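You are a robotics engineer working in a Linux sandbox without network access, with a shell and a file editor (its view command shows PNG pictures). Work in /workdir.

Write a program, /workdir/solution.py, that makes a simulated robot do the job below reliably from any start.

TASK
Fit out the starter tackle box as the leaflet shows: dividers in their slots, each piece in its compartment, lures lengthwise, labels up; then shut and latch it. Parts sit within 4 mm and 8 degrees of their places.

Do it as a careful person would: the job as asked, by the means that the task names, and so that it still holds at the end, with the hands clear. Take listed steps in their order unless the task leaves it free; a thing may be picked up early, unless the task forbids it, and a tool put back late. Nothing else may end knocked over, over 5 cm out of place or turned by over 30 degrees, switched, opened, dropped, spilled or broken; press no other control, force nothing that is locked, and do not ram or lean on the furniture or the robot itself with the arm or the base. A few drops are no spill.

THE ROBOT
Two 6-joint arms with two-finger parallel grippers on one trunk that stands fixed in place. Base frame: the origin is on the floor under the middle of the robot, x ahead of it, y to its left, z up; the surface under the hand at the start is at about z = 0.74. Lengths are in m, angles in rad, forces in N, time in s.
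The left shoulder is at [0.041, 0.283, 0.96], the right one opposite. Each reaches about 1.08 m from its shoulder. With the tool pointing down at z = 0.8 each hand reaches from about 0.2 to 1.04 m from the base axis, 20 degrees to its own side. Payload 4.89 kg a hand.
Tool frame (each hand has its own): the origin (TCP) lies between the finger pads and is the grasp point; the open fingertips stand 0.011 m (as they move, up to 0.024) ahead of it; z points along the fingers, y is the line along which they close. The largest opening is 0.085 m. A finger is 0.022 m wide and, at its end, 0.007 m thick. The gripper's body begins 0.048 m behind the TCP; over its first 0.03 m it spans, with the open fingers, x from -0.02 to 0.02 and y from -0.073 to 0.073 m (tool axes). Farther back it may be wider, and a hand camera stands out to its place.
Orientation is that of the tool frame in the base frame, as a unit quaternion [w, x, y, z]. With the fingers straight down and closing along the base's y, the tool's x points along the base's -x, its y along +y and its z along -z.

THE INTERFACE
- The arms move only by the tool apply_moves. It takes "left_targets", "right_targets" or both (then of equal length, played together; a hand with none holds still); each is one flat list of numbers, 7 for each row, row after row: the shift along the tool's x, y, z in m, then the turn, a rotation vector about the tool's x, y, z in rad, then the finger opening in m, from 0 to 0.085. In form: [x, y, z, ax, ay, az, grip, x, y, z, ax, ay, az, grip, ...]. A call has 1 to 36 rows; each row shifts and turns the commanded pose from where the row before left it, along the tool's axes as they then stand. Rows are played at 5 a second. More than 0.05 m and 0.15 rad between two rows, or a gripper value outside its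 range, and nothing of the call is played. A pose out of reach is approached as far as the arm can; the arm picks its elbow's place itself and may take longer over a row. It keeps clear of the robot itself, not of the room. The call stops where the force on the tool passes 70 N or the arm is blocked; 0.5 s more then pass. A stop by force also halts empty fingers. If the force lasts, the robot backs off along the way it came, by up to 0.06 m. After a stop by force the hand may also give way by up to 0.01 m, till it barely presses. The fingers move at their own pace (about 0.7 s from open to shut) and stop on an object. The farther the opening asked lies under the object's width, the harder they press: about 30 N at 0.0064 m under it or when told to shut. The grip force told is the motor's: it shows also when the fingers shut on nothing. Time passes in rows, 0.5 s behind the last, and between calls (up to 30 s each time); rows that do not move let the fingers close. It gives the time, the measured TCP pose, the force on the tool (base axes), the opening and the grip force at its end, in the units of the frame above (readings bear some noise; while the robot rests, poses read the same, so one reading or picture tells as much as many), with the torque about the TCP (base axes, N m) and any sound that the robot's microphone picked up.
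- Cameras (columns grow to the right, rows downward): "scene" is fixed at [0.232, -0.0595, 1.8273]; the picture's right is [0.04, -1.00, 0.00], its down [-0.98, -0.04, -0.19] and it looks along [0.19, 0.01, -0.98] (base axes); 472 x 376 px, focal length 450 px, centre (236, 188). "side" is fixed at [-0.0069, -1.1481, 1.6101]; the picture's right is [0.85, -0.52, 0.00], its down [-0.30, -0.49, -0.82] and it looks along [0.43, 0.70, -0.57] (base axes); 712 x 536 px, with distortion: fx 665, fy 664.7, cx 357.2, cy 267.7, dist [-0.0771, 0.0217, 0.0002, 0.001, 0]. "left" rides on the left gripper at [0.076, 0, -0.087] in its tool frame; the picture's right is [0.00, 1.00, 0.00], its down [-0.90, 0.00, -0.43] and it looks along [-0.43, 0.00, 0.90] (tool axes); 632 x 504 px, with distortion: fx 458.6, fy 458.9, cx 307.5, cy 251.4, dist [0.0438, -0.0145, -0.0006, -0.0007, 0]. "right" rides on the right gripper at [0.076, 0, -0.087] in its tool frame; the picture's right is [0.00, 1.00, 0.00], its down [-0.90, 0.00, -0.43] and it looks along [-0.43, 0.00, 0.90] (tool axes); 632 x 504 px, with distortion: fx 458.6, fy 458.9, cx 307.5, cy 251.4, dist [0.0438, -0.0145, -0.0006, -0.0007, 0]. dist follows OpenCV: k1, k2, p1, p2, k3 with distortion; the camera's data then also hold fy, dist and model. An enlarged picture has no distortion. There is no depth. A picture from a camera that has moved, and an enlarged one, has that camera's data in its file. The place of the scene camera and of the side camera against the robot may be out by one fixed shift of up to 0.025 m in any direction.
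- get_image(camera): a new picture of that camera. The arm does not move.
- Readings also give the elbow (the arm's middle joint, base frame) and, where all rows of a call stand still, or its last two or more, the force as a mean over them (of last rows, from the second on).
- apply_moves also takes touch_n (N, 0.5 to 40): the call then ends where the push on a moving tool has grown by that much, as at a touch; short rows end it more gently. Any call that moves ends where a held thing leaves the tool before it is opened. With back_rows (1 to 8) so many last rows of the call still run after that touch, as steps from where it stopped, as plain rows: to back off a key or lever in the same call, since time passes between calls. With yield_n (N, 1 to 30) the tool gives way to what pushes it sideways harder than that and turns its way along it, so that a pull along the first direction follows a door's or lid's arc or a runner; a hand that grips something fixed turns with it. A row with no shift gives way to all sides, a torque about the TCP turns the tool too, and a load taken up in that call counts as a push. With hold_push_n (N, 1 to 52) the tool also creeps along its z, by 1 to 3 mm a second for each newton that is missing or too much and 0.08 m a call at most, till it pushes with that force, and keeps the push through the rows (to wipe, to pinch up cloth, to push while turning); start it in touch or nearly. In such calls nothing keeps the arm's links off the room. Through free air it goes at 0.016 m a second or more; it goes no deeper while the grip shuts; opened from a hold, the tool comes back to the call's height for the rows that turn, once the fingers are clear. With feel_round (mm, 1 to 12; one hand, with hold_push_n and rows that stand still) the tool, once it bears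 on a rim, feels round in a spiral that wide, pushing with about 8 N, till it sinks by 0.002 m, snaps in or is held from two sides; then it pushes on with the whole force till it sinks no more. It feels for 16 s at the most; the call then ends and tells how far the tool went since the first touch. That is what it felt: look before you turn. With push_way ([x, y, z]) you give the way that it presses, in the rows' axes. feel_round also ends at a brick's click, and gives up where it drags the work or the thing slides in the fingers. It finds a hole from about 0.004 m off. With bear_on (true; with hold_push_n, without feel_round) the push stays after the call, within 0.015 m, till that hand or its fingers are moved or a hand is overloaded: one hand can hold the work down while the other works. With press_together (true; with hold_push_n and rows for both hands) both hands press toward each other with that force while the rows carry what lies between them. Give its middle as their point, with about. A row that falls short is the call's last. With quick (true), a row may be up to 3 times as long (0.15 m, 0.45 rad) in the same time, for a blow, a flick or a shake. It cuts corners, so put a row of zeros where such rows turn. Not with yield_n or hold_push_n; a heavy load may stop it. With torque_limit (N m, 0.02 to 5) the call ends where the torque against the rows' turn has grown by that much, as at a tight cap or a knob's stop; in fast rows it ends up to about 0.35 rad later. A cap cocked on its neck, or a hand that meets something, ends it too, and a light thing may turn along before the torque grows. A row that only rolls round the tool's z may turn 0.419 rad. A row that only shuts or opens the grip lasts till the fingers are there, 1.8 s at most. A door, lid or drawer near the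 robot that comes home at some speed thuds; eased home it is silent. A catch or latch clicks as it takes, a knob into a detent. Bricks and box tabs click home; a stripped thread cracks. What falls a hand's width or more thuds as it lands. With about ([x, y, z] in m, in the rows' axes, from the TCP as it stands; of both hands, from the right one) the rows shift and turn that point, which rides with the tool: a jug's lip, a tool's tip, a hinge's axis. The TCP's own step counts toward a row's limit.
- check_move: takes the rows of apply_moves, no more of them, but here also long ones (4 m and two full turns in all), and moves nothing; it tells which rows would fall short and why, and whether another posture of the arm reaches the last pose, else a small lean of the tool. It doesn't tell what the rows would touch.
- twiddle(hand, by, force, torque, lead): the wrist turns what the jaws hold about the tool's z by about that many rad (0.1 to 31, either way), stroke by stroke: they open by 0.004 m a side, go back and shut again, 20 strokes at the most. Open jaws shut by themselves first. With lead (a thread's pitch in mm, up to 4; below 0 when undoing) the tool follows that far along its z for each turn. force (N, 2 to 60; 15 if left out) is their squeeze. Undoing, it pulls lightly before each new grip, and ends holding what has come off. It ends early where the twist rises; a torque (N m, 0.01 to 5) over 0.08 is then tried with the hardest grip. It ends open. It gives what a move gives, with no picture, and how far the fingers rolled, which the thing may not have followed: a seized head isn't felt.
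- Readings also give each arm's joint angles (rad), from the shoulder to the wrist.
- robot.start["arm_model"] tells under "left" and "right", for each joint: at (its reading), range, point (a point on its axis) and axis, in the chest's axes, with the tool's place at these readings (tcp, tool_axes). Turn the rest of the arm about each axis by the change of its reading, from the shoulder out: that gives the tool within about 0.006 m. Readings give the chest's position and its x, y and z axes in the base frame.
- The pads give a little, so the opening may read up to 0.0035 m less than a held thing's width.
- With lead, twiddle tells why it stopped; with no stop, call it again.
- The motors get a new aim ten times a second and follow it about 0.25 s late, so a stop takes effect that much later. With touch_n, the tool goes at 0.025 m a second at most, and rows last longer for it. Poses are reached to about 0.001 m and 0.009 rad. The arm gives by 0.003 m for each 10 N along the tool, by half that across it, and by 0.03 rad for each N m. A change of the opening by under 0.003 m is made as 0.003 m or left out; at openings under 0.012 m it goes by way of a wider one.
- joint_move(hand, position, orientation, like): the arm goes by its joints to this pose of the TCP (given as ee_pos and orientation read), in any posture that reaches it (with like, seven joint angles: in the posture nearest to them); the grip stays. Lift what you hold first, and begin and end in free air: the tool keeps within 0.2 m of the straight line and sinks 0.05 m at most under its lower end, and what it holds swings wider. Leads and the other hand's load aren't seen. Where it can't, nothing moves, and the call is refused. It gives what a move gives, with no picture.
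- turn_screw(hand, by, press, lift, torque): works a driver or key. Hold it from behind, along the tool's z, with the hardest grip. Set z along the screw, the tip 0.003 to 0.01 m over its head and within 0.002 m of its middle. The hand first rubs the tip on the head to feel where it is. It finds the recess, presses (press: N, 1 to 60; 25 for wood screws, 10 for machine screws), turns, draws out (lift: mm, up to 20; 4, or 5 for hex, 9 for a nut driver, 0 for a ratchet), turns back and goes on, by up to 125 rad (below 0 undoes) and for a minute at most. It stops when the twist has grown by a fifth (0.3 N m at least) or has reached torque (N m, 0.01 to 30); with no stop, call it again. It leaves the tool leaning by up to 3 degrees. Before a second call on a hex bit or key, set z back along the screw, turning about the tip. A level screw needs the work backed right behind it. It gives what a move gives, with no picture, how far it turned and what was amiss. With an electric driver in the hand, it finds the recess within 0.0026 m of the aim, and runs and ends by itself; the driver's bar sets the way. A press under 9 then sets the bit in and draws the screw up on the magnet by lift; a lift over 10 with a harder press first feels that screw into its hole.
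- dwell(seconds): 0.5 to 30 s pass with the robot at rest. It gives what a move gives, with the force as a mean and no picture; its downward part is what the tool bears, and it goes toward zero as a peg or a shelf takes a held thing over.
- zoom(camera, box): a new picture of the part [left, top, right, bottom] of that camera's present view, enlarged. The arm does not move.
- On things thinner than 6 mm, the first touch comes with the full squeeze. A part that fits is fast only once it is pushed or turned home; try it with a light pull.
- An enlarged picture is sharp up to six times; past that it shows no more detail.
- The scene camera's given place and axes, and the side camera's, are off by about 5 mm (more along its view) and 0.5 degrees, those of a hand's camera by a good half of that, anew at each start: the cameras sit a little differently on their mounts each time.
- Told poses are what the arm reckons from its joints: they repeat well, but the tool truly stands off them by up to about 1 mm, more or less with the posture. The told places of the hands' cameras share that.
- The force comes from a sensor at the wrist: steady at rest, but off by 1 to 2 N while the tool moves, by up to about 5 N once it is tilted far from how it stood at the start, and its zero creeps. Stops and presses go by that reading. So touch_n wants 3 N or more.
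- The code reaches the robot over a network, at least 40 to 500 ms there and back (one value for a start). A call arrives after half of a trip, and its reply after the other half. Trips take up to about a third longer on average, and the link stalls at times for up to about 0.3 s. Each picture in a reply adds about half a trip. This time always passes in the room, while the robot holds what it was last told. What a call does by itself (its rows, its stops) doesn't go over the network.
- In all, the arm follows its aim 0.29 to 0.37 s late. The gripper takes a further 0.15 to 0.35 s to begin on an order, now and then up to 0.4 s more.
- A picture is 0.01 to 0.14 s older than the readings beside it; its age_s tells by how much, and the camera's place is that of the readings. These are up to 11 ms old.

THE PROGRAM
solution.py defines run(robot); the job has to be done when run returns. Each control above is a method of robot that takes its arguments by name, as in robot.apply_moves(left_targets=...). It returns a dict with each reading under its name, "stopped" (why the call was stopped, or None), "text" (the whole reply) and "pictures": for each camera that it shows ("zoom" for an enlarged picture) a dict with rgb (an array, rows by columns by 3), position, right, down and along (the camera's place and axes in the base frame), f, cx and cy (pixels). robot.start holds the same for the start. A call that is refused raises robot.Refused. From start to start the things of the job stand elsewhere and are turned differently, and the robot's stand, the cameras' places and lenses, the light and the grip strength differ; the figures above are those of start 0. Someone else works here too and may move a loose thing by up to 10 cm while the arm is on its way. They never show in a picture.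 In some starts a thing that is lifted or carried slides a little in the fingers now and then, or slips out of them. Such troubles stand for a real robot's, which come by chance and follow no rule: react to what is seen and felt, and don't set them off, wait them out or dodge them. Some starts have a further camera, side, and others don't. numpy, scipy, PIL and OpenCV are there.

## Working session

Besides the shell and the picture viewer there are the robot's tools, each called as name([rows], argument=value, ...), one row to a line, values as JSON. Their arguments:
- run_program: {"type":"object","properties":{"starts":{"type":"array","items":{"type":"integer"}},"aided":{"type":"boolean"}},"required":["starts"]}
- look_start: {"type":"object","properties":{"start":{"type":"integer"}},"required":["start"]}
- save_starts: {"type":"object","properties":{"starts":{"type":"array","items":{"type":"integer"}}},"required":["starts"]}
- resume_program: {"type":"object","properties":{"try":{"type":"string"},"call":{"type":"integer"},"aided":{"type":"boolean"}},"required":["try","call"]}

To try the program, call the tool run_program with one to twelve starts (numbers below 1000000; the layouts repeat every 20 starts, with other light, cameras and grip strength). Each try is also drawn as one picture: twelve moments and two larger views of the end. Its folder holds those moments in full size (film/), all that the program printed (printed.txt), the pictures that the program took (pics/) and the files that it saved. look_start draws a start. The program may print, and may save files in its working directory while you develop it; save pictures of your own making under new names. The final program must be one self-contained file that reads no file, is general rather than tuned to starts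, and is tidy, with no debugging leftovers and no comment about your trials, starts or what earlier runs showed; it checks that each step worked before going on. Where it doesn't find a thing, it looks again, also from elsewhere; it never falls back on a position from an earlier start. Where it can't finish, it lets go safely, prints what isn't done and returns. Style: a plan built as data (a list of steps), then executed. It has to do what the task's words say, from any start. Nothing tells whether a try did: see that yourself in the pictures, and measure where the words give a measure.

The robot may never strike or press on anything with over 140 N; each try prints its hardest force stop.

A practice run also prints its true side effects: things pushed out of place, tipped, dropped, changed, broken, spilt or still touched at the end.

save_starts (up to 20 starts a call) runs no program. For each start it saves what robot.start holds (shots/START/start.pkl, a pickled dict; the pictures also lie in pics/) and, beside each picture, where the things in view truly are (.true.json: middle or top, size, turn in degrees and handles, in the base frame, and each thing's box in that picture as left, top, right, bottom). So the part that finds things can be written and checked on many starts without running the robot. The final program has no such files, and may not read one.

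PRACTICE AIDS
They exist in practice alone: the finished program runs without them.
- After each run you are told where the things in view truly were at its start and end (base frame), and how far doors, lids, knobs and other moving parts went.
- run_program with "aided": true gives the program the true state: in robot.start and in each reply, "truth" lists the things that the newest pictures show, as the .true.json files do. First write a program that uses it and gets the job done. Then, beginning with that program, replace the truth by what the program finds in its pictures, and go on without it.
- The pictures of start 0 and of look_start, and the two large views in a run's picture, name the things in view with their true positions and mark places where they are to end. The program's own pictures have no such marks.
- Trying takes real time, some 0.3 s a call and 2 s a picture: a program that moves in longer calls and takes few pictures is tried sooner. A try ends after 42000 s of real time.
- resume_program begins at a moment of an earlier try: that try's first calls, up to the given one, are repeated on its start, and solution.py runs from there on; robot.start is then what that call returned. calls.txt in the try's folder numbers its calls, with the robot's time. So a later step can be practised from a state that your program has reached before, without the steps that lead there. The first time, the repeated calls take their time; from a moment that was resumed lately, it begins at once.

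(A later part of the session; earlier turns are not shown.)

```bash
cd /workdir && cat src/40_bench.py src/42_lid.py
```

```text
# ---------------------------------------------------------------- looking

class Bench:
    """What is known of the table, and the ways of looking at it. Parts that are `fallen`
    may lie any way up."""

    def __init__(self, robot):
        self.robot, self.arms = robot, Arms(robot)
        self.fix = {hand: np.zeros(6) for hand in HANDS}
        self.wood = dict.fromkeys(HANDS)
        self.table = self.leaflet = self.box = self.rack = self.bar = None
        self.lid, self.fork = LID_OPEN, None
        self.parts, self.seen, self.last_seen, self.overview = dict(PARTS), {}, {}, {}
        self.fallen, self.searches = set(), Counter()

    def blocks(self, *left_out, lid=None):
        """Everything that the arms have to keep clear of."""
        blocks = room_blocks(self.table[0].xy[0] - self.table[1][0]) + leaflet_blocks(self.leaflet)
        blocks += box_blocks(self.box, self.lid if lid is None else lid)
        blocks += [upright_block("rack", frame, [*-half, 0], [*half, RACK_TOP])
                   for frame, half in ((self.rack, RACK_HALF), (self.bar, BAR_HALF)) if frame]
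        blocks += [part_block(name, frame) for name, frame in self.seen.items()
                   if name in self.fallen or not self.in_box(frame)]
        return [block for block in blocks if block.name not in left_out]

    def solids(self, *left_out, lid=None):
        """The same, with the box open: its walls and what is in it."""
        inside = [part_block(name, frame) for name, frame in self.seen.items() if name not in left_out]
        return self.blocks("box", *left_out, *self.seen, lid=lid) + wall_blocks(self.box) + inside

    def in_box(self, frame):
        return bool(self.box.covers(frame.origin, BOX_HALF))

    def in_rack(self, frame):
        return bool(self.rack and self.rack.covers(frame.origin, RACK_HALF))

    def ground(self, frame):
        """How high over the table a thing lies at that place."""
        return RACK_TOP if self.in_rack(frame) else FLOOR if self.in_box(frame) else 0.0

    def place(self, name):
        u, v, yaw = PLACES[name]
        return self.box.shifted(u, v, yaw, FLOOR)

    def lose(self, name, frame, fallen=False):
        self.seen.pop(name, None)
        self.last_seen[name] = frame
        if fallen:
            self.fallen.add(name)

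    # ------------------------------------------------------------ getting about

    def go(self, hand, goal, grip=None, rest=2, near=0.02):
        """Takes a clear way to the goal; if there is none from here, it parks and sets the fingers first."""
        def way_to(tool):
            return self.arms.route(hand, tool, self.blocks(), max(self.arms.gap(hand), grip or 0))

        way = way_to(goal)
        if way is None:
            self.arms.travel(hand, way_to(PARK[hand]), grip, 4, near)
            way = way_to(goal)
        self.arms.travel(hand, way, grip, rest, near)

    def park(self, hand):
        busy = self.fork and self.fork.hand == hand
        if not busy and np.linalg.norm((self.arms.aim[hand] - PARK[hand])[:3]) > 0.02:
            self.go(hand, PARK[hand], rest=0)

    def first_clear(self, hand, poses, opening=None):
        """The first of the poses that the hand can get to, if any."""
        blocks = self.blocks()
        return next((tool for tool in poses if self.arms.clearance(hand, tool, blocks, opening)[0] > 0.003
                     and self.arms.route(hand, tool, blocks, opening)), None)

    def free_hands(self, point):
        """The hands that don't hold the lid, the nearer one first."""
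        hands = [hand for hand in HANDS if not (self.fork and self.fork.hand == hand)]
        return sorted(hands, key=lambda hand: np.linalg.norm(self.arms.aim[hand][:3] - point))

    # ------------------------------------------------------------ taking pictures

    def picture(self, hand):
        arms = self.arms
        return Picture(self.robot.get_image(camera=hand)["pictures"][hand], arms.measured(hand),
                       arms.gap(hand), self.fix[hand], arms.load[hand], self.wood[hand])

    def in_sight(self, point, tool):
        """Whether the camera sees the point past the leaflet and the open lid."""
        camera = tool[:3] + tool_axes(tool) @ CAMERA_AT
        line = np.c_[point + np.linspace(0.2, 1, 20)[:, None] * (camera - point), np.full(20, 0.015)]
        return all(gap_to_block(line, block) > 0 for block in self.blocks()
                   if block.name == "leaflet" or (block.name == "lid" and self.lid))

    def view(self, point, distance, pitch=0.3, turn_by=0.0, hand=None, yaw=None):
        """A picture of a point from the clear side that is nearest to `turn_by` off `yaw`,
        or else off the hand's own yaw."""
        for hand in [hand] if hand else self.free_hands(point):
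            self.park(other_hand(hand))
            grip = None if self.arms.holds(hand) else 0.085
            swings = [way * (turn_by + more) for more in (0, 0.5, 1, 1.6, 2.4, 3.1) for way in (1, -1)]
            heading = self.arms.aim[hand][5] if yaw is None else yaw
            views = (looking_at(point, distance + farther, heading + swing, max(pitch, slant))
                     for farther, slant in ((0, 0), (0.03, 0.45), (0.08, 0.7), (0.1, 0.95)) for swing in swings)
            tool = self.first_clear(hand, (tool for tool in views if self.in_sight(point, tool)), opening=grip)
            if tool is not None:
                self.go(hand, tool, grip=grip, near=0.1)
                return self.picture(hand)
        raise Trouble("there is no place to look from")

    def views_of(self, point, distance, pitch, yaws):
        return [self.view(point, distance, pitch, yaw=yaw) for yaw in yaws]

    def views_of_table(self):
        """Each hand's pictures of its half of the table."""
        arms, pictures = self.arms, {hand: [] for hand in HANDS}
        for hand in HANDS if self.box else ():
            self.park(hand)
        for x, *sides, lean in SURVEY:
            paths = {}
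            for hand, y in zip(HANDS, sides):
                goal = unwound(hand, pose([x, y, SURVEY_HEIGHT], 0, (lean, 0)))
                risen = moved(arms.aim[hand], [0, 0, SURVEY_HEIGHT - arms.aim[hand][2]])
                paths[hand] = between([arms.aim[hand], risen, goal])
            arms.play(paths, dict.fromkeys(HANDS, 0.085), rest=1)
            for hand in HANDS:
                pictures[hand].append(self.picture(hand))
        return pictures

    def views_under_lid(self):
        return self.views_of(self.box.world([0, 0.17, 0]), 0.32, 0.8, self.box.yaw - ALL_ROUND[:7:3])

    def mask(self, pictures, *names):
        """Masks out the leaflet, the lid and the things named."""
        for picture, block in product(pictures, self.solids()):
            if block.name in ("leaflet", "lid", *names):
                picture.cover(block, 0.003 if block.name in DIVIDERS else 0.006)
        return pictures

    def hidden(self, picture, points):
        """Which points the rack or the box's walls hide from a picture."""
        def channel(spots):
            return np.round(self.box.local(spots)[..., 1] / CHANNELS["back"] + 2) * self.box.covers(spots, BOX_HALF)

        height = points[..., 2] - TABLE
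        behind_rack = self.rack.covers(picture.slide(points, TABLE + RACK_TOP), RACK_HALF - 0.001)
        behind_wall = channel(points) != channel(picture.slide(points, TABLE + RIM))
        return (behind_rack & (height < RACK_TOP - 0.002)) | (behind_wall & (height < RIM))

    def chart(self, pictures):
        """A plan of the table top, to look for things that have no known place."""
        for picture in self.mask(pictures, "latch", *DIVIDERS):
            picture.cover(upright_block("hinge", self.box, [-0.115, *HINGE], [0.115, *HINGE + 0.01]), 0.004)
        chart = Chart(pictures, self.table[0].xy, self.table[1] + 0.03)
        chart.wanted = self.table[0].covers(chart.points, self.table[1] - 0.01)
        for name, frame in self.seen.items():
            if name in PIECES:
                chart.rule_out(frame, footprint(name) + 0.008)
        return chart

    # ------------------------------------------------------------ the first look round

    def survey(self):
        """Finds the table, the leaflet and the box, and learns how each camera sees the table's wood."""
        self.overview = self.views_of_table()
        chart = Chart(sum(self.overview.values(), []), step=0.004)
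        (leaflet, leaflet_score), (box, box_score) = find_leaflet(chart), find_box(chart)
        if leaflet_score < 0.2 or box_score < 0.5:
            raise Trouble("the box or its leaflet is not in sight")
        self.table, self.leaflet, self.box = find_table(chart), leaflet, box
        top = self.table[0].world(grid(*self.table[1] - 0.03, 0.01, 0))
        for hand, pictures in self.overview.items():
            samples = [picture.sample(top) for picture in self.mask(pictures)]
            self.wood[hand] = table_colour(np.concatenate([logs[free] for logs, free in samples]))
            for picture in pictures:
                picture.balance(self.wood[hand])

    def take_stock(self):
        """Notes where the parts are."""
        pictures = sum(self.overview.values(), [])
        self.note(self.chart(pictures))
        if self.rack is None or len(self.seen) < len(PARTS):
            self.note(self.chart(pictures + self.views_under_lid()))
        if self.rack is None:
            self.overview = self.views_of_table()
            raise Trouble("the rack is not in sight")

    def note(self, chart):
        """Notes the things that the chart shows and that have no known place yet."""
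        if self.rack is None:
            rack, score = find_wooden(chart, RACK_HALF)
            if score > 0.2:
                self.rack = rack
                self.seen.update({name: rack.shifted((k - 2.5) * RACK_PITCH, 0, np.pi / 2, RACK_FLOOR)
                                  for k, name in enumerate(DIVIDERS)})
        for name, part in PIECES.items():
            frame, score = (None, 0) if name in self.seen else find_part(chart, part)
            if score > 0.3:
                showing = [picture for picture in chart.pictures if picture.sample(frame.origin[None])[1][0]]
                if part.kind == "lure" and showing:
                    frame, _ = fit_upright(showing, part, frame, 0.012)
                self.seen[name] = frame
                chart.rule_out(frame, footprint(name) + 0.008)
        if self.rack and self.bar is None:
            chart.rule_out(self.rack, RACK_HALF + 0.04)
            bar, score = find_wooden(chart, BAR_HALF)
            self.bar = bar if score > 0.3 else None

    def calibrate(self, hand):
        self.park(other_hand(hand))
        views = [pose(self.box.world([*-0.02 * unit(yaw), 0.15]), self.box.yaw + yaw)
                 for yaw in np.arange(4) * np.pi / 2]
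        views = sorted((unwound(hand, view) for view in views), key=lambda view: view[5])
        views.insert(2, moved(views[1], spin(views[1][5]) @ [0, 0.05, 0.10]))
        pictures = []
        for view in views:
            view = self.first_clear(hand, [view, moved(view, [0, 0, 0.04])])
            if view is not None:
                self.go(hand, view, grip=0.085)
                pictures.append(self.picture(hand))
        fix, box, agreeing = calibrate(pictures, self.box)
        if agreeing < 0.7:
            self.seek_box(hand)
            raise Trouble(f"the {hand} camera's views of the box do not agree")
        self.fix[hand], self.box = fix, box
        for picture in self.overview[hand]:
            picture.correct(fix)

    # ------------------------------------------------------------ keeping track of box and rack

    def take_along(self, is_inside, start, end):
        """Moves the parts in the box, or in the rack, from one frame to another."""
        for name, frame in self.seen.items():
            if is_inside(frame):
                self.seen[name] = frame.carried(start, end)

    def move_box(self, box):
        self.take_along(self.in_box, self.box, box)
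        self.box = box

    def move_rack(self, rack):
        self.take_along(self.in_rack, self.rack, rack)
        self.rack = rack

    def seek_rack(self):
        """Finds the rack anew in case it has been moved."""
        chart = Chart([self.view(self.rack.origin, 0.46, 0.1)], self.rack.xy, (0.25, 0.25))
        rack, score = find_wooden(chart, RACK_HALF)
        if score > 0.3 and np.linalg.norm(rack.xy - self.rack.xy) > 0.012:
            self.move_rack(rack.shifted(0, 0, np.pi * (np.cos(rack.yaw - self.rack.yaw) < 0)))

    def follow_box(self, picture, reach=0.005):
        """Updates the box's pose from a picture, if that shows it near where it was."""
        box = fit_box(picture, self.box, reach) if self.lid else fit_shut_box(picture, self.box, reach)
        if box:
            self.move_box(box)
        return box is not None

    def seek_box(self, hand):
        """Finds the box roughly after it has been moved."""
        chart = Chart([self.view(self.box.origin, 0.46, 0.1, hand=hand)], self.box.xy, (0.3, 0.3))
        box, score = find_box(chart, self.box.yaw + np.arange(-1, 1, 0.03))
        if score > 0.5:
            self.move_box(box)

    def check_box(self, hand, reach=0.005):
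        """Updates the box's pose, from where the hand is if it can; gives the picture that shows it."""
        picture = self.picture(hand)
        return picture if self.follow_box(picture, reach) else self.look_at_box(hand)

    def look_at_box(self, hand=None):
        """Finds the box anew from above; gives the picture that shows it."""
        for attempt in range(4):
            from_latch = None if self.lid else self.box.yaw + np.pi / 2
            picture = self.view(self.box.world([0, -0.01, 0]), 0.28, 0.3, 0.6 * (attempt % 2), hand, from_latch)
            if self.follow_box(picture, 0.012) and self.follow_box(picture, 0.003):
                return picture
            if attempt == 1:
                self.seek_box(hand)
        raise Trouble("the box does not look as it should")

    # ------------------------------------------------------------ keeping track of the parts

    def locate(self, name, pictures, frame, reach):
        """Notes a part's pose if the pictures show it upright near `frame`."""
        part = self.parts[name]
        found = recognise(pictures, shaded(part) if name in PIECES and self.in_box(frame) else part, frame, reach)
        if found and name in DIVIDERS and name not in self.last_seen:
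            self.move_rack(self.rack.carried(frame, found))
        if found:
            self.seen[name] = found
        return found is not None

    def examine_upright(self, name, frame):
        part, pictures = self.parts[name], []
        for turn_by in (0.0, 1.6, 1.6):
            pictures.append(self.view(centre_of(part, frame), 0.25, 0.1, turn_by))
            if self.in_box(frame) and not self.follow_box(pictures[-1]):
                self.look_at_box()
            enough = part.kind == "tin" or len(pictures) > 1
            if enough and self.locate(name, pictures[-2:], frame, 0.014):
                return True
        return False

    def examine_all_round(self, name, frame):
        if self.in_box(frame):
            self.look_at_box()
        pictures = self.views_of(frame.origin, 0.24, 0.3 if self.in_box(frame) else 0.6, frame.yaw + ALL_ROUND[1::3])
        for picture in pictures:
            picture.hides = self.hidden
        if name in PIECES:
            solids = self.solids("leaflet", "lid", "latch")
            self.parts[name], found = fit_fallen(self.mask(pictures), self.parts[name], frame, solids, self.ground)
        else:
            lump = carve(self.mask(pictures, "latch", *DIVIDERS), GLARING, frame)
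            found = len(lump) > 100 and fit_divider(pictures, lump, self.ground(Frame(*lump.mean(0)[:2], 0)))
        if found:
            self.seen[name] = found
        return bool(found)

    def examine(self, name, frame):
        """Looks closely at a place from several sides, and notes the part if it is there."""
        frame = Frame(*frame.xy, frame.yaw, self.ground(frame))
        if name in DIVIDERS or name in self.fallen:
            return self.examine_all_round(name, frame)
        return self.examine_upright(name, frame)

    def pick_out(self, name, pictures):
        """Examines the likeliest places for a part in the pictures until it is found."""
        chart, looks = self.chart(pictures), [PARTS[name]]
        if name in self.fallen and PARTS[name].kind == "tin":
            looks += [PARTS[name]._replace(colours=(colour,)) for colour in ("white", "dark")]
        for _ in range(3):
            frame, score = max((find_part(chart, look) for look in looks), key=lambda match: match[1])
            if score < 0.25:
                break
            if self.examine(name, frame):
                return True
            chart.rule_out(frame, footprint(name) + 0.008)
        return False

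    def search(self, name):
        """Finds a part that is not where it was: near that place first, then everywhere."""
        self.searches[name] += 1
        last = self.last_seen.get(name)
        halves = [self.box.shifted(u, 0) for u in (-0.055, 0.055)] * (name in self.fallen and name in PIECES)
        if last:
            near = [last] + [half for half in halves if np.linalg.norm(half.xy - last.xy) < 0.2]
            if any(self.examine(name, frame) for frame in near):
                return
            if self.pick_out(name, self.views_of(last.origin, 0.38, 0.15, ALL_ROUND[:4:3])):
                return
        if not (self.pick_out(name, sum(self.views_of_table().values(), []))
                or self.pick_out(name, self.views_under_lid())):
            self.fallen.add(name)
            raise Trouble(f"the {name} is nowhere to be seen")
# ---------------------------------------------------------------- the lid and its latch

class LidWork(Bench):
    """The lid is guided by a tab that lies loosely between the fingers."""

    def forks(self, hands, angle):
        """The ways of guiding the lid to an angle, best first."""
        blocks, found = self.blocks("lid", "box", "latch"), []
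        for rank, (low, high) in enumerate(FORK_LEANS):
            for hand, side, flip in product(hands, (-1, 1), (0, 1)):
                fork = Fork(hand, side, flip, low, high)
                poses, _ = fork_track(self.box, fork, np.linspace(LID_OPEN, angle, 9))
                poses = np.r_[[backed(poses[0], 0.05)], poses, [backed(poses[-1], 0.03)]]
                gap = self.arms.clearance(hand, poses, blocks, 0.03, PARK[other_hand(hand)]).min()
                if gap > 0.003:
                    found.append((min(gap, 0.02) * 50 - 0.4 * rank, fork))
        return [fork for _, fork in sorted(found, key=lambda entry: -entry[0])]

    def take_lid(self, angle, fork=None):
        """Takes the lid in a way that allows it to be guided to the angle."""
        fork = fork or next(iter(self.forks(HANDS, angle)), None)
        if fork is None:
            raise Trouble("no hand can guide the lid")
        self.look_at_box(fork.hand)
        (tool,), (opening,) = fork_track(self.box, fork, [max(self.lid, 0.02)])
        self.go(fork.hand, backed(tool, 0.045), grip=opening, rest=0)
        tool[5] = self.arms.aim[fork.hand][5]
        self.fork = fork
        if self.arms.line(fork.hand, tool, step=0.005, touch_n=4):
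            self.leave_lid()
            raise Trouble("the fingers met the lid")

    def swing_lid(self, angle):
        hand = self.fork.hand
        step = 0.07 if max(angle, self.lid) > 0.3 else 0.012
        angles = np.linspace(self.lid, angle, int(abs(angle - self.lid) / step) + 2)[1:]
        poses, openings = fork_track(self.box, self.fork, angles)
        poses[:, 5] = self.arms.aim[hand][5] + wrap(poses[:, 5] - self.arms.aim[hand][5])
        stopped = self.arms.play({hand: poses}, {hand: openings}, rest=1)
        self.lid = angles[np.linalg.norm((poses - self.arms.aim[hand])[:, :3], axis=1).argmin()]
        if stopped:
            raise Trouble("the lid did not swing freely")

    def hold_lid(self, angle, fork=None, lowest=None):
        """Brings the lid to an angle, and sees that it has come along."""
        self.take_lid(angle if lowest is None else lowest, fork)
        self.swing_lid(angle)
        if lid_rating(self.picture(self.fork.hand), self.box, angle) < 0.2:
            raise Trouble("the lid did not come along")

    def leave_lid(self):
        """Draws the fingers off the tab; the lid is then either shut or laid back."""
        hand, self.fork = self.fork.hand, None
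        self.arms.line(hand, backed(self.arms.aim[hand], 0.045), step=0.012)
        self.lid = LID_OPEN if self.lid > 0.3 else 0.0

    def lay_lid_back(self):
        if self.fork:
            hand = self.fork.hand
            self.park(other_hand(hand))
            self.swing_lid(LID_OPEN)
            self.leave_lid()
            self.park(hand)

    def shut_lid(self):
        if self.lid:
            self.hold_lid(1.0, lowest=0.0)
            self.swing_lid(0.2)
            self.swing_lid(0.01)
            self.leave_lid()
        self.look_at_box()

    def choose_latching(self):
        blocks, rated = self.blocks("box", "latch", "lid", "table"), []
        for hand, u, quarter, flip in product(HANDS, (0, -0.015, 0.015), range(4), (0, 1)):
            track, backing = flap_track(self.box, hand, u, quarter), backing_pose(self.box, other_hand(hand), flip)
            pushed = np.r_[track[::4], [moved(track[0], -0.006 * self.box.axes[:, 1])]]
            gap = min(self.arms.clearance(hand, pushed, blocks, 0, backing).min(),
                      self.arms.clearance(other_hand(hand), backing, blocks, 0.07, track[-1]).min())
            rated.append((min(gap, 0.025) - 0.4 * abs(u), gap, hand, track, backing))
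        _, gap, hand, track, backing = max(rated, key=lambda entry: entry[0])
        if gap < -0.005:
            raise Trouble("there is no room for both hands at the latch")
        return hand, track, backing

    def press_latch(self, hand, track):
        """Feels for the flap's end, rolls the flap up and pushes it till it clicks."""
        arms, inward = self.arms, self.box.axes[:, 1]
        self.go(hand, moved(track[0], -0.005 * inward + [0, 0, 0.06]), grip=0.0, rest=0)
        arms.line(hand, moved(track[0], -0.005 * inward), step=0.005, touch_n=4)
        if arms.line(hand, moved(track[0], 0.006 * inward), step=0.001, touch_n=3):
            track[:, :3] += ((arms.aim[hand] - track[0])[:3] @ inward) * inward
        track[:, :3] += 0.002 * inward
        arms.line(hand, *track[:14], step=0.004, rest=1)
        arms.line(hand, moved(arms.aim[hand], -0.006 * inward), moved(track[-1], -0.012 * inward))
        arms.line(hand, moved(track[-1], -0.002 * inward), step=0.003, rest=1)
        for _ in range(12):
            if "click" in arms.reading["text"] or np.linalg.norm(arms.force(hand)) > 55:
                break
            arms.line(hand, moved(arms.aim[hand], 0.002 * inward), rest=1)
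        # The fingers cease to bear on the flap and come clear of it, or they would take the box along.
        away = np.array([arms.aim[hand], moved(track[-1], -0.012 * inward)])
        away[:, 2] = arms.measured(hand)[2]
        arms.line(hand, *away, step=0.002, rest=1)
        arms.rise(hand, 0.05)

    def latch(self):
        """One hand stands behind the box while the other presses the latch."""
        if is_latched(self.look_at_box(), self.box):
            return
        hand, track, backing = self.choose_latching()
        backer, behind = other_hand(hand), moved(backing, 0.005 * self.box.axes[:, 1])
        self.park(hand)
        self.go(backer, moved(behind, [0, 0, 0.04]), grip=0.07, rest=0)
        try:
            self.arms.line(backer, behind, backing, step=0.005, touch_n=4)
            self.press_latch(hand, track)
        finally:
            self.arms.line(backer, behind, moved(behind, [0, 0, 0.06]))
        if not is_latched(self.look_at_box(hand), self.box):
            raise Trouble("the latch has not taken")
```

```bash
cd /workdir && cat src/00_head.py src/30_motion.py
```

```text
"""Fit out the starter tackle box as its leaflet shows, then shut and latch it.

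The job is the list PLAN at the end of the file. Everything is found with the
hand cameras, which are calibrated on the box before the work begins.

A tool pose is six numbers: x, y, z, lean about the base's x and y, and yaw.
Box axes: u to the right, v from the latch to the hinge, z up from the table.
"""
from collections import Counter, namedtuple
from itertools import cycle, product, takewhile

import cv2
import numpy as np
from scipy import ndimage
from scipy.optimize import least_squares
from scipy.spatial.transform import Rotation

HANDS = ("left", "right")
TABLE = 0.74
TABLE_DEPTH = 0.69
ALL_ROUND = np.arange(12) * np.pi / 6
UP = np.array([0.0, 0.0, 1.0])

# The box.
BOX_HALF = np.array([0.1125, 0.093])
RIM, FLOOR, WALL = 0.040, 0.004, 0.003
CHANNELS = {"front": -0.061, "middle": 0.0, "back": 0.061}
SLOTS = {1: -0.05475, 2: -0.01825, 3: 0.01825, 4: 0.05475}
HINGE = np.array([0.094, 0.042])
TAB_LENGTH, TAB_U = 0.199, 0.070
LID_OPEN = np.radians(136)
LATCH_HINGE = np.array([-0.096, 0.014])
# The least force that raises one side of the box. Of the parts, only the sinker weighs as much.
BOX_LIFT = 1.9

# The leaflet on its stand, and the coloured marks on it (colour, depth behind
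# the foot edge, offset to the left of its middle, height).
LEAFLET_WIDTH, LEAFLET_HEIGHT, LEAFLET_LEAN = 0.42, 0.305, np.radians(30)
LEAFLET_MARKS = (("blue", 0.113, 0.157, 0.201), ("pink", 0.077, 0.158, 0.137),
                 ("purple", 0.040, 0.139, 0.075), ("red", 0.077, 0.080, 0.138),
                 ("green", 0.077, -0.015, 0.137), ("yellow", 0.040, -0.041, 0.075))

# The rack of dividers, and a wooden bar that is only in the way.
RACK_HALF, RACK_PITCH, RACK_TOP, RACK_FLOOR = np.array([0.102, 0.035]), 0.034, 0.016, 0.005
BAR_HALF = np.array([0.060, 0.0175])

# The parts. The fingertips hold one `depth` under its top. A lure's width includes its hooks,
# so its body's `axis` is off the middle, and `hold` is how far toward its head the fingers
# take it so that they miss the ribs of unused slots. A tin's label bears a `ring`, and its
# `rims` are the radius and height of each edge and the colour above it. `relief` is how
# much it counts that the part is lighter than what lies round it. A shape with a `remedy`
# stands in for a part that has fallen over, and tells what is done once that is picked.
Part = namedtuple("Part", "kind colours length width height depth hold axis ring relief rims remedy",
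                  defaults=[0.0, 0.0, 0.0, 0.0, (), None])
HAND_OVER, SET_ASIDE = "hand over", "set aside"


def tin(colour, width, ring, *rims):
    return Part("tin", (colour,), width, width, rims[-1][1], 0.006, ring=ring,
                rims=tuple(rim if len(rim) == 3 else (*rim, colour) for rim in rims))


PIECES = {
    "leader spool": tin("blue", 0.044, 0.0154, (0.022, 0), (0.022, 0.0025, "white"), (0.022, 0.0155), (0.022, 0.018)),
    "bead jar": tin("pink", 0.042, 0.0144, (0.020, 0), (0.021, 0.020), (0.021, 0.029)),
    "hook tin": tin("yellow", 0.042, 0.0162, (0.020, 0, "cream"), (0.021, 0.013), (0.021, 0.020)),
    "green crankbait": Part("lure", ("green",), 0.073, 0.0275, 0.016, 0.013, hold=0.0055, axis=0.003),
    "purple crankbait": Part("lure", ("purple",), 0.073, 0.0275, 0.016, 0.013, hold=-0.0055, axis=0.003),
    "split shot tin": tin("dark", 0.042, 0.0162, (0.020, 0, "cream"), (0.021, 0.013), (0.021, 0.020)),
    "popper": Part("lure", ("white",), 0.092, 0.0256, 0.019, 0.016, axis=0.003),
    "bobber": Part("ball", ("red", "white"), 0.0322, 0.030, 0.031, 0.021),
    "sinker": Part("ball", ("dark",), 0.0273, 0.025, 0.026, 0.0185),
}
DIVIDER = Part("divider", ("orange",), 0.057, 0.002, 0.035, 0.015)
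# A divider whose face is turned up may glare.
GLARING = DIVIDER._replace(colours=("orange", "salmon"))
LID = Part("lid", ("white",), *2 * BOX_HALF, 0.004, 0.0)
DIVIDERS = [f"divider {number}" for number in range(1, 7)]
PARTS = {**PIECES, **dict.fromkeys(DIVIDERS, DIVIDER)}

# A lure's body, by the lure's length: places along it and half widths there, in mm.
LURE_BODIES = {0.073: ((-37.5, -34, -23.5, -10, 3.5, 19, 27, 30), (1.8, 3.3, 5.6, 8.6, 11.1, 10.1, 6.1, 3.1)),
               0.092: ((-46, -41, -19, 10, 29, 46, 48), (1.8, 3.4, 6.8, 10.2, 9.8, 8.5, 7.5))}

# Ranges of hue (degrees), saturation and lightness, with the table's colour as the standard.
COLOURS = {
    "wood": ((45, 80), (0.22, 0.52), (-0.9, 0.6)),
    "table": ((40, 80), (0.10, 0.70), (-1.7, 9)),
    "rim": ((80, 140), (0.08, 0.70), (-9, 9)),
    "rack": ((30, 67), (0.47, 9), (-9, -0.15)),
    "orange": ((32, 68), (0.75, 9), (-9, 9)),
    "salmon": ((25, 52), (0.60, 0.9), (-0.45, 9)),
    "overexposed orange": ((25, 75), (0.50, 9), (-0.45, 9)),
    "olive": ((82, 135), (0.15, 0.70), (-9, -0.45)),
    "yellow": ((74, 91), (0.70, 9), (-9, 9)),
    "green": ((91, 145), (0.70, 9), (-1.2, 9)),
    "blue": ((205, 265), (0.18, 9), (-9, 9)),
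    "purple": ((280, 322), (0.22, 9), (-9, 9)),
    "pink": ((323, 348), (0.25, 9), (-9, 9)),
    "red": ((352, 385), (0.60, 9), (-9, 9)),
    "dark": ((-999, 999), (-1, 0.19), (-9, -0.20)),
    "white": ((-999, 999), (-1, 0.19), (-0.15, 9)),
    "cream": ((-999, 999), (-1, 0.45), (-0.7, 9)),
}
# Typical tints: log red over green, and log green over blue.
TINTS = {"orange": (0.6, 1.0), "yellow": (0.2, 1.4), "green": (-0.3, 1.1), "blue": (-0.3, -0.6),
         "purple": (0.4, -0.5), "pink": (0.8, -0.4), "red": (1.4, 0.3), "dark": (0.03, 0.0),
         "white": (0.0, 0.0), "cream": (0.1, 0.15), "salmon": (0.6, 0.55)}
NEUTRAL = np.array([-0.15, -0.30])


class Trouble(Exception):
    """A step did not work out as planned."""


# ---------------------------------------------------------------- geometry

def wrap(angle):
    return (angle + np.pi) % (2 * np.pi) - np.pi


def unit(angle):
    return np.stack([np.cos(angle), np.sin(angle)], -1)


def turn(vector):
    return Rotation.from_rotvec(np.array(vector, float)).as_matrix()


def spin(yaw):
    return turn([0, 0, yaw])


class Frame:
    """A place and a heading on the table, or on something `level` above it. Things that
    have fallen over have `axes` of their own."""

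    def __init__(self, x, y, yaw, level=0.0, axes=None):
        self.xy, self.yaw, self.level = np.array([x, y], float), float(yaw), level
        self.origin = np.array([x, y, TABLE + level])
        self.axes = spin(yaw) if axes is None else axes

    def world(self, points):
        return self.origin + np.asarray(points, float) @ self.axes.T

    def local(self, points):
        return (np.asarray(points, float) - self.origin) @ self.axes

    def shifted(self, du, dv, dyaw=0.0, up=0.0):
        return Frame(*self.world([du, dv, 0])[:2], self.yaw + dyaw, self.level + up)

    def carried(self, start, end):
        """This frame, moved as the frame `start` is moved to `end`."""
        return frame_of(end.world(start.local(self.origin)), end.axes @ start.axes.T @ self.axes)

    def covers(self, points, half):
        return (abs(self.local(points)[..., :2]) < half).all(-1)

    @property
    def upright(self):
        return bool(self.axes[2, 2] > 0.98)


def frame_of(origin, axes):
    return Frame(*origin[:2], np.arctan2(axes[1, 0], axes[0, 0]), origin[2] - TABLE, axes)


def centre_of(part, frame):
    return frame.world([0, 0, part.height / 2])


def frame_about(part, centre, axes):
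    return frame_of(centre - axes[:, 2] * part.height / 2, axes)


def pose(point, yaw, lean=(0.0, 0.0)):
    """Tool pose; the wrist leans toward the level vector `lean`, by its length in rad."""
    return np.array([*point, -lean[1], lean[0], yaw], float)


def tool_axes(poses):
    poses = np.asarray(poses, float)
    zero = np.zeros(poses.shape[:-1])
    lean = turn(np.stack([poses[..., 3], poses[..., 4], zero], -1))
    return lean @ turn(np.stack([zero, zero, poses[..., 5]], -1)) * [-1, 1, -1]


def pose_of(point, axes):
    up = -axes[:, 2]
    tilt = np.arctan2(np.hypot(up[0], up[1]), up[2])
    lean = tilt * unit(np.arctan2(up[1], up[0]))
    level = turn([lean[1], -lean[0], 0]) @ axes
    return pose(point, np.arctan2(-level[1, 0], -level[0, 0]), lean)


def moved(tool, shift):
    return tool + np.r_[shift, 0, 0, 0]


def backed(tool, distance):
    """The pose drawn back along its fingers."""
    return moved(tool, -distance * tool_axes(tool)[:, 2])


def finger_tip(opening):
    """How far the fingertips stand ahead of the TCP."""
    return 0.0237 - 0.0127 * (opening / 0.085) ** 2.8


def between(waypoints, step=0.048, swing=0.145):
    """Poses along straight lines through the waypoints, the first one left out."""
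    poses = []
    for a, b in zip(waypoints, waypoints[1:]):
        size = max(np.linalg.norm((b - a)[:3]) / step, np.linalg.norm((b - a)[3:]) / swing)
        count = int(np.ceil(size - 1e-6))
        poses += [a + (b - a) * k / count for k in range(1, count + 1)]
    return np.array(poses or [waypoints[-1]])


# ---------------------------------------------------------------- motion

NO_LOAD = np.zeros((0, 4))


class Arms:
    """Moves the hands through tool poses and keeps track of where they were told to be."""

    def __init__(self, robot):
        self.robot, self.reading = robot, robot.start
        self.aim = {hand: self.measured(hand) for hand in HANDS}
        self.grip = {hand: min(0.085, self.gap(hand)) for hand in HANDS}
        self.load = dict.fromkeys(HANDS, NO_LOAD)

    def measured(self, hand):
        w, x, y, z = self.reading[hand + "_orientation"]
        axes = Rotation.from_quat([x, y, z, w]).as_matrix()
        return unwound(hand, pose_of(self.reading[hand + "_ee_pos"], axes))

    def gap(self, hand):
        return max(0.0, self.reading[hand + "_finger_gap"])

    def holds(self, hand):
        return self.gap(hand) > 0.0012 and self.reading[hand + "_finger_force"] > 6

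    def force(self, hand):
        return np.array(self.reading[hand + "_wrist_force"])

    def weigh(self, hand):
        """The downward force on a hand at rest."""
        self.line(hand, self.aim[hand], rest=2)
        return -self.force(hand)[2]

    def shape(self, hand, poses, opening=None):
        """Room to the arm's limits, and the balls of the links and of the hand with its load.
        Opened wider, the hand has none."""
        room, _, links = arm_shape(hand, poses)
        opening = max(self.gap(hand), self.grip[hand]) if opening is None else opening
        load = self.load[hand] if opening < self.gap(hand) + 0.001 else NO_LOAD
        return room, links, placed(np.r_[hand_shape(opening), load], poses)

    def clearance(self, hand, poses, blocks, opening=None, partner=None):
        """Least distance, for each pose, to the blocks and to the other arm (at `partner`,
        if given); negative where the pose is out of reach."""
        poses = np.atleast_2d(poses)
        other = other_hand(hand)
        room, links, tool = self.shape(hand, poses, opening)
        balls = np.concatenate([links, tool], 1)
        partner = self.aim[other] if partner is None else partner
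        others = np.concatenate(self.shape(other, partner[None])[1:], 1)[0]
        gaps = [gap_to_block(balls, block) for block in blocks]
        gaps.append(gap_between(balls[:, balls[0, :, 3] > 0.006], others[others[:, 3] > 0.006]))
        gaps.append(gap_between(tool[:, :7], links[:, :14]) - 0.01)
        gaps.append(tool[..., 0].min(1) - 0.19)
        return np.where(room > 0, np.min(gaps, axis=0), room - 0.1)

    def play(self, paths, grips=None, rest=0, **options):
        """Plays the hands' poses, a row each, then `rest` still rows. A grip is one opening
        or one for each pose. Tells why it stopped, if it did."""
        count = max(len(path) for path in paths.values()) + rest
        rows = {}
        for hand, path in paths.items():
            track = np.array([self.aim[hand], *path, *[path[-1]] * (count - len(path))])
            axes = tool_axes(track)
            shifts = np.einsum("nji,nj->ni", axes[:-1], np.diff(track[:, :3], axis=0))
            turns = Rotation.from_matrix(axes[:-1].transpose(0, 2, 1) @ axes[1:]).as_rotvec()
            openings = np.atleast_1d((grips or {}).get(hand, self.grip[hand]))
            self.grip[hand] = float(openings[-1])
            rows[hand] = np.c_[shifts, turns, np.pad(openings, (0, count - len(openings)), "edge")]
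        for first in range(0, count, 36):
            targets = {hand + "_targets": rows[hand][first:first + 36].ravel().tolist()
                       for hand in rows}
            self.reading = self.robot.apply_moves(**targets, **options)
            if self.reading["stopped"]:
                break
        for hand, path in paths.items():
            self.settle(hand, path[-1])
        return self.reading["stopped"]

    def settle(self, hand, goal):
        """After a stop, or short of the goal, the aim is where the tool has got to."""
        here = self.measured(hand)
        here[5] = goal[5] + wrap(here[5] - goal[5]) if abs(wrap(here[5] - goal[5])) < 1 else here[5]
        pressing = np.linalg.norm(self.force(hand)) > 4 and not self.reading["stopped"]
        self.aim[hand] = np.array(goal)
        if self.reading["stopped"] or np.linalg.norm((here - goal)[:3]) > (0.015 if pressing else 0.003):
            self.aim[hand][:3] = here[:3]
        if np.linalg.norm((here - goal)[3:]) > (0.1 if pressing else 0.02):
            self.aim[hand][3:] = here[3:]

    def line(self, hand, *goals, step=0.048, swing=0.145, grip=None, rest=0, **options):
        """Straight through the goals. Tells why it stopped, if it did."""
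        path = between([self.aim[hand], *goals], step, swing)
        return self.play({hand: path}, None if grip is None else {hand: grip}, rest, **options)

    def set_grip(self, hand, opening):
        self.line(hand, self.aim[hand], grip=float(np.clip(opening, 0, 0.085)))

    def rise(self, hand, height, **options):
        return self.line(hand, moved(self.aim[hand], [0, 0, height]), **options)

    def feel_in(self, hand):
        """Presses down and feels round until what the hand holds sinks in."""
        still = [0, 0, 0, 0, 0, 0, self.grip[hand]]
        self.reading = self.robot.apply_moves(**{hand + "_targets": still * 2}, hold_push_n=8, feel_round=3,
                                              push_way=(-tool_axes(self.aim[hand])[2]).tolist())
        self.aim[hand][:3] = self.measured(hand)[:3]

    def route(self, hand, goal, blocks, opening=None, partner=None, start=None):
        """The shortest of some simple ways to the goal that keeps clear of everything."""
        start, goal = self.aim[hand] if start is None else start, unwound(hand, goal)
        ends = self.clearance(hand, np.array([start, goal]), blocks, opening, partner)
        if ends[1] < 0:
            return None

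        def at(tool, z):
            return np.r_[tool[:2], max(z, tool[2]), tool[3:]]

        def upright(tool):
            return np.r_[tool[:3], 0, 0, tool[5]]

        def drawn_in(tool):
            return moved(tool, 0.1 * (BASE * mirror(hand) - tool[:3]))

        ways = [[start, goal]]
        for z in (0.88, 0.93, 0.98, 1.04, 1.10, 1.16):
            a, b = at(start, z), at(goal, z)
            ways += [[start, a, b, goal], [start, a, goal], [start, b, goal],
                     [start, at(drawn_in(start), z), b, goal], [start, a, at(drawn_in(goal), z), goal]]
            for x, y in product((0.42, 0.58), (-0.1, -0.3)):
                hub = np.r_[x, y * mirror(hand)[1], z, 0, 0]
                ways += [[start, a, np.r_[hub, (a[5] + b[5]) / 2], b, goal],
                         [start, a, np.r_[hub, a[5]], np.r_[hub, b[5]], b, goal]]
            a, b = backed(start, 0.06), backed(goal, 0.06)
            ways.append([start, a, at(upright(a), z), at(upright(b), z), b, goal])
        ways.sort(key=lambda way: len(between(way)))
        for wanted in (0.03, 0.012, 0.005):
            for way in ways:
                track = between(way, 0.02, 0.1)
                near = np.linalg.norm((track[:, None] - [start, goal]) * [1, 1, 1, 0.1, 0.1, 0.1],
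                                      axis=2)
                need = np.minimum(wanted, (ends - 0.002 + 0.15 * near).min(1))
                if (self.clearance(hand, track, blocks, opening, partner) >= need).all():
                    return way
        return None

    def travel(self, hand, way, grip, rest, near):
        if way is None:
            raise Trouble(f"no clear way for the {hand} hand")
        stopped = self.line(hand, *way[1:], grip=grip, rest=rest)
        if stopped or np.linalg.norm((self.aim[hand] - way[-1])[:3]) > near:
            raise Trouble(f"the {hand} hand did not get there: {stopped}")


def other_hand(hand):
    return HANDS[hand == "left"]
```

```bash
cd /workdir && cp -r src v/src_051 && ls -d */ | head -30 && ls runs 2>/dev/null | tail -3; find . -name calls.txt -newer v/src_050 | head; cat dev/d3.py | head -60
```

```text
dev/
pics/
runs/
shots/
src/
start0/
v/
051_start286
051_start290
051_start295
_put=Job.put; DROPPED=set()
def _dropping(self):
    name,h=self.grasp[:2]; a=self.arms
    rng=np.random.default_rng(int(abs(self.leaflet.xy[0])*1e7)+len(DROPPED))
    if name in DROPPED or name not in WHICH: return _put(self)
    DROPPED.add(name); self.park(other_hand(h)); rooms=self.release_rooms(self.grasp)
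    tb=max(rooms,key=lambda k:rooms[k]-.001*abs(self.over_place(k,.09)[5]-a.aim[h][5]))
    goal=self.over_place(tb,.094); way=a.route(h,goal,self.blocks())
    if way is None: return _put(self)
    track=between(way,.004,.012); over=[k for k,t in enumerate(track) if self.box.covers(t[:3],BOX_HALF-.005)]
    k=int(rng.choice(over)); at=track[k]; path=between(way); j=int(np.linalg.norm(path-at,axis=1).argmin())
    a.play({h:np.array([*path[:max(j,1)],*between([path[max(j,1)-1],at])])}); a.set_grip(h,.008); a.line(h,a.aim[h],rest=3)
    a.load[h]=NO_LOAD; self.picture(h); D=[t for t in self.raw if t['name']=='divider' and not any(n!=name and np.linalg.norm(centre_of(DIVIDER,f)-t['centre'])<.004 for n,f in self.seen.items())]
    for t in D: print(self.now(),'DROP',name,'box',self.box.local(t['centre'])*1e3,'tilt',t['tilt'],'yaw %.0f'%np.degrees(wrap(np.radians(t['yaw'])-self.box.yaw)),'from',self.box.local(at[:3])*1e3)
    below=Frame(*at[:2],at[5]); self.lose(name,below.shifted(0,0,0,self.ground(below)),True); self.forget_load(); raise Trouble(f'dropped {name}')
Job.put=_dropping; WHICH=DIVIDERS
PLAN[4:]=[]; ROUNDS=1
```

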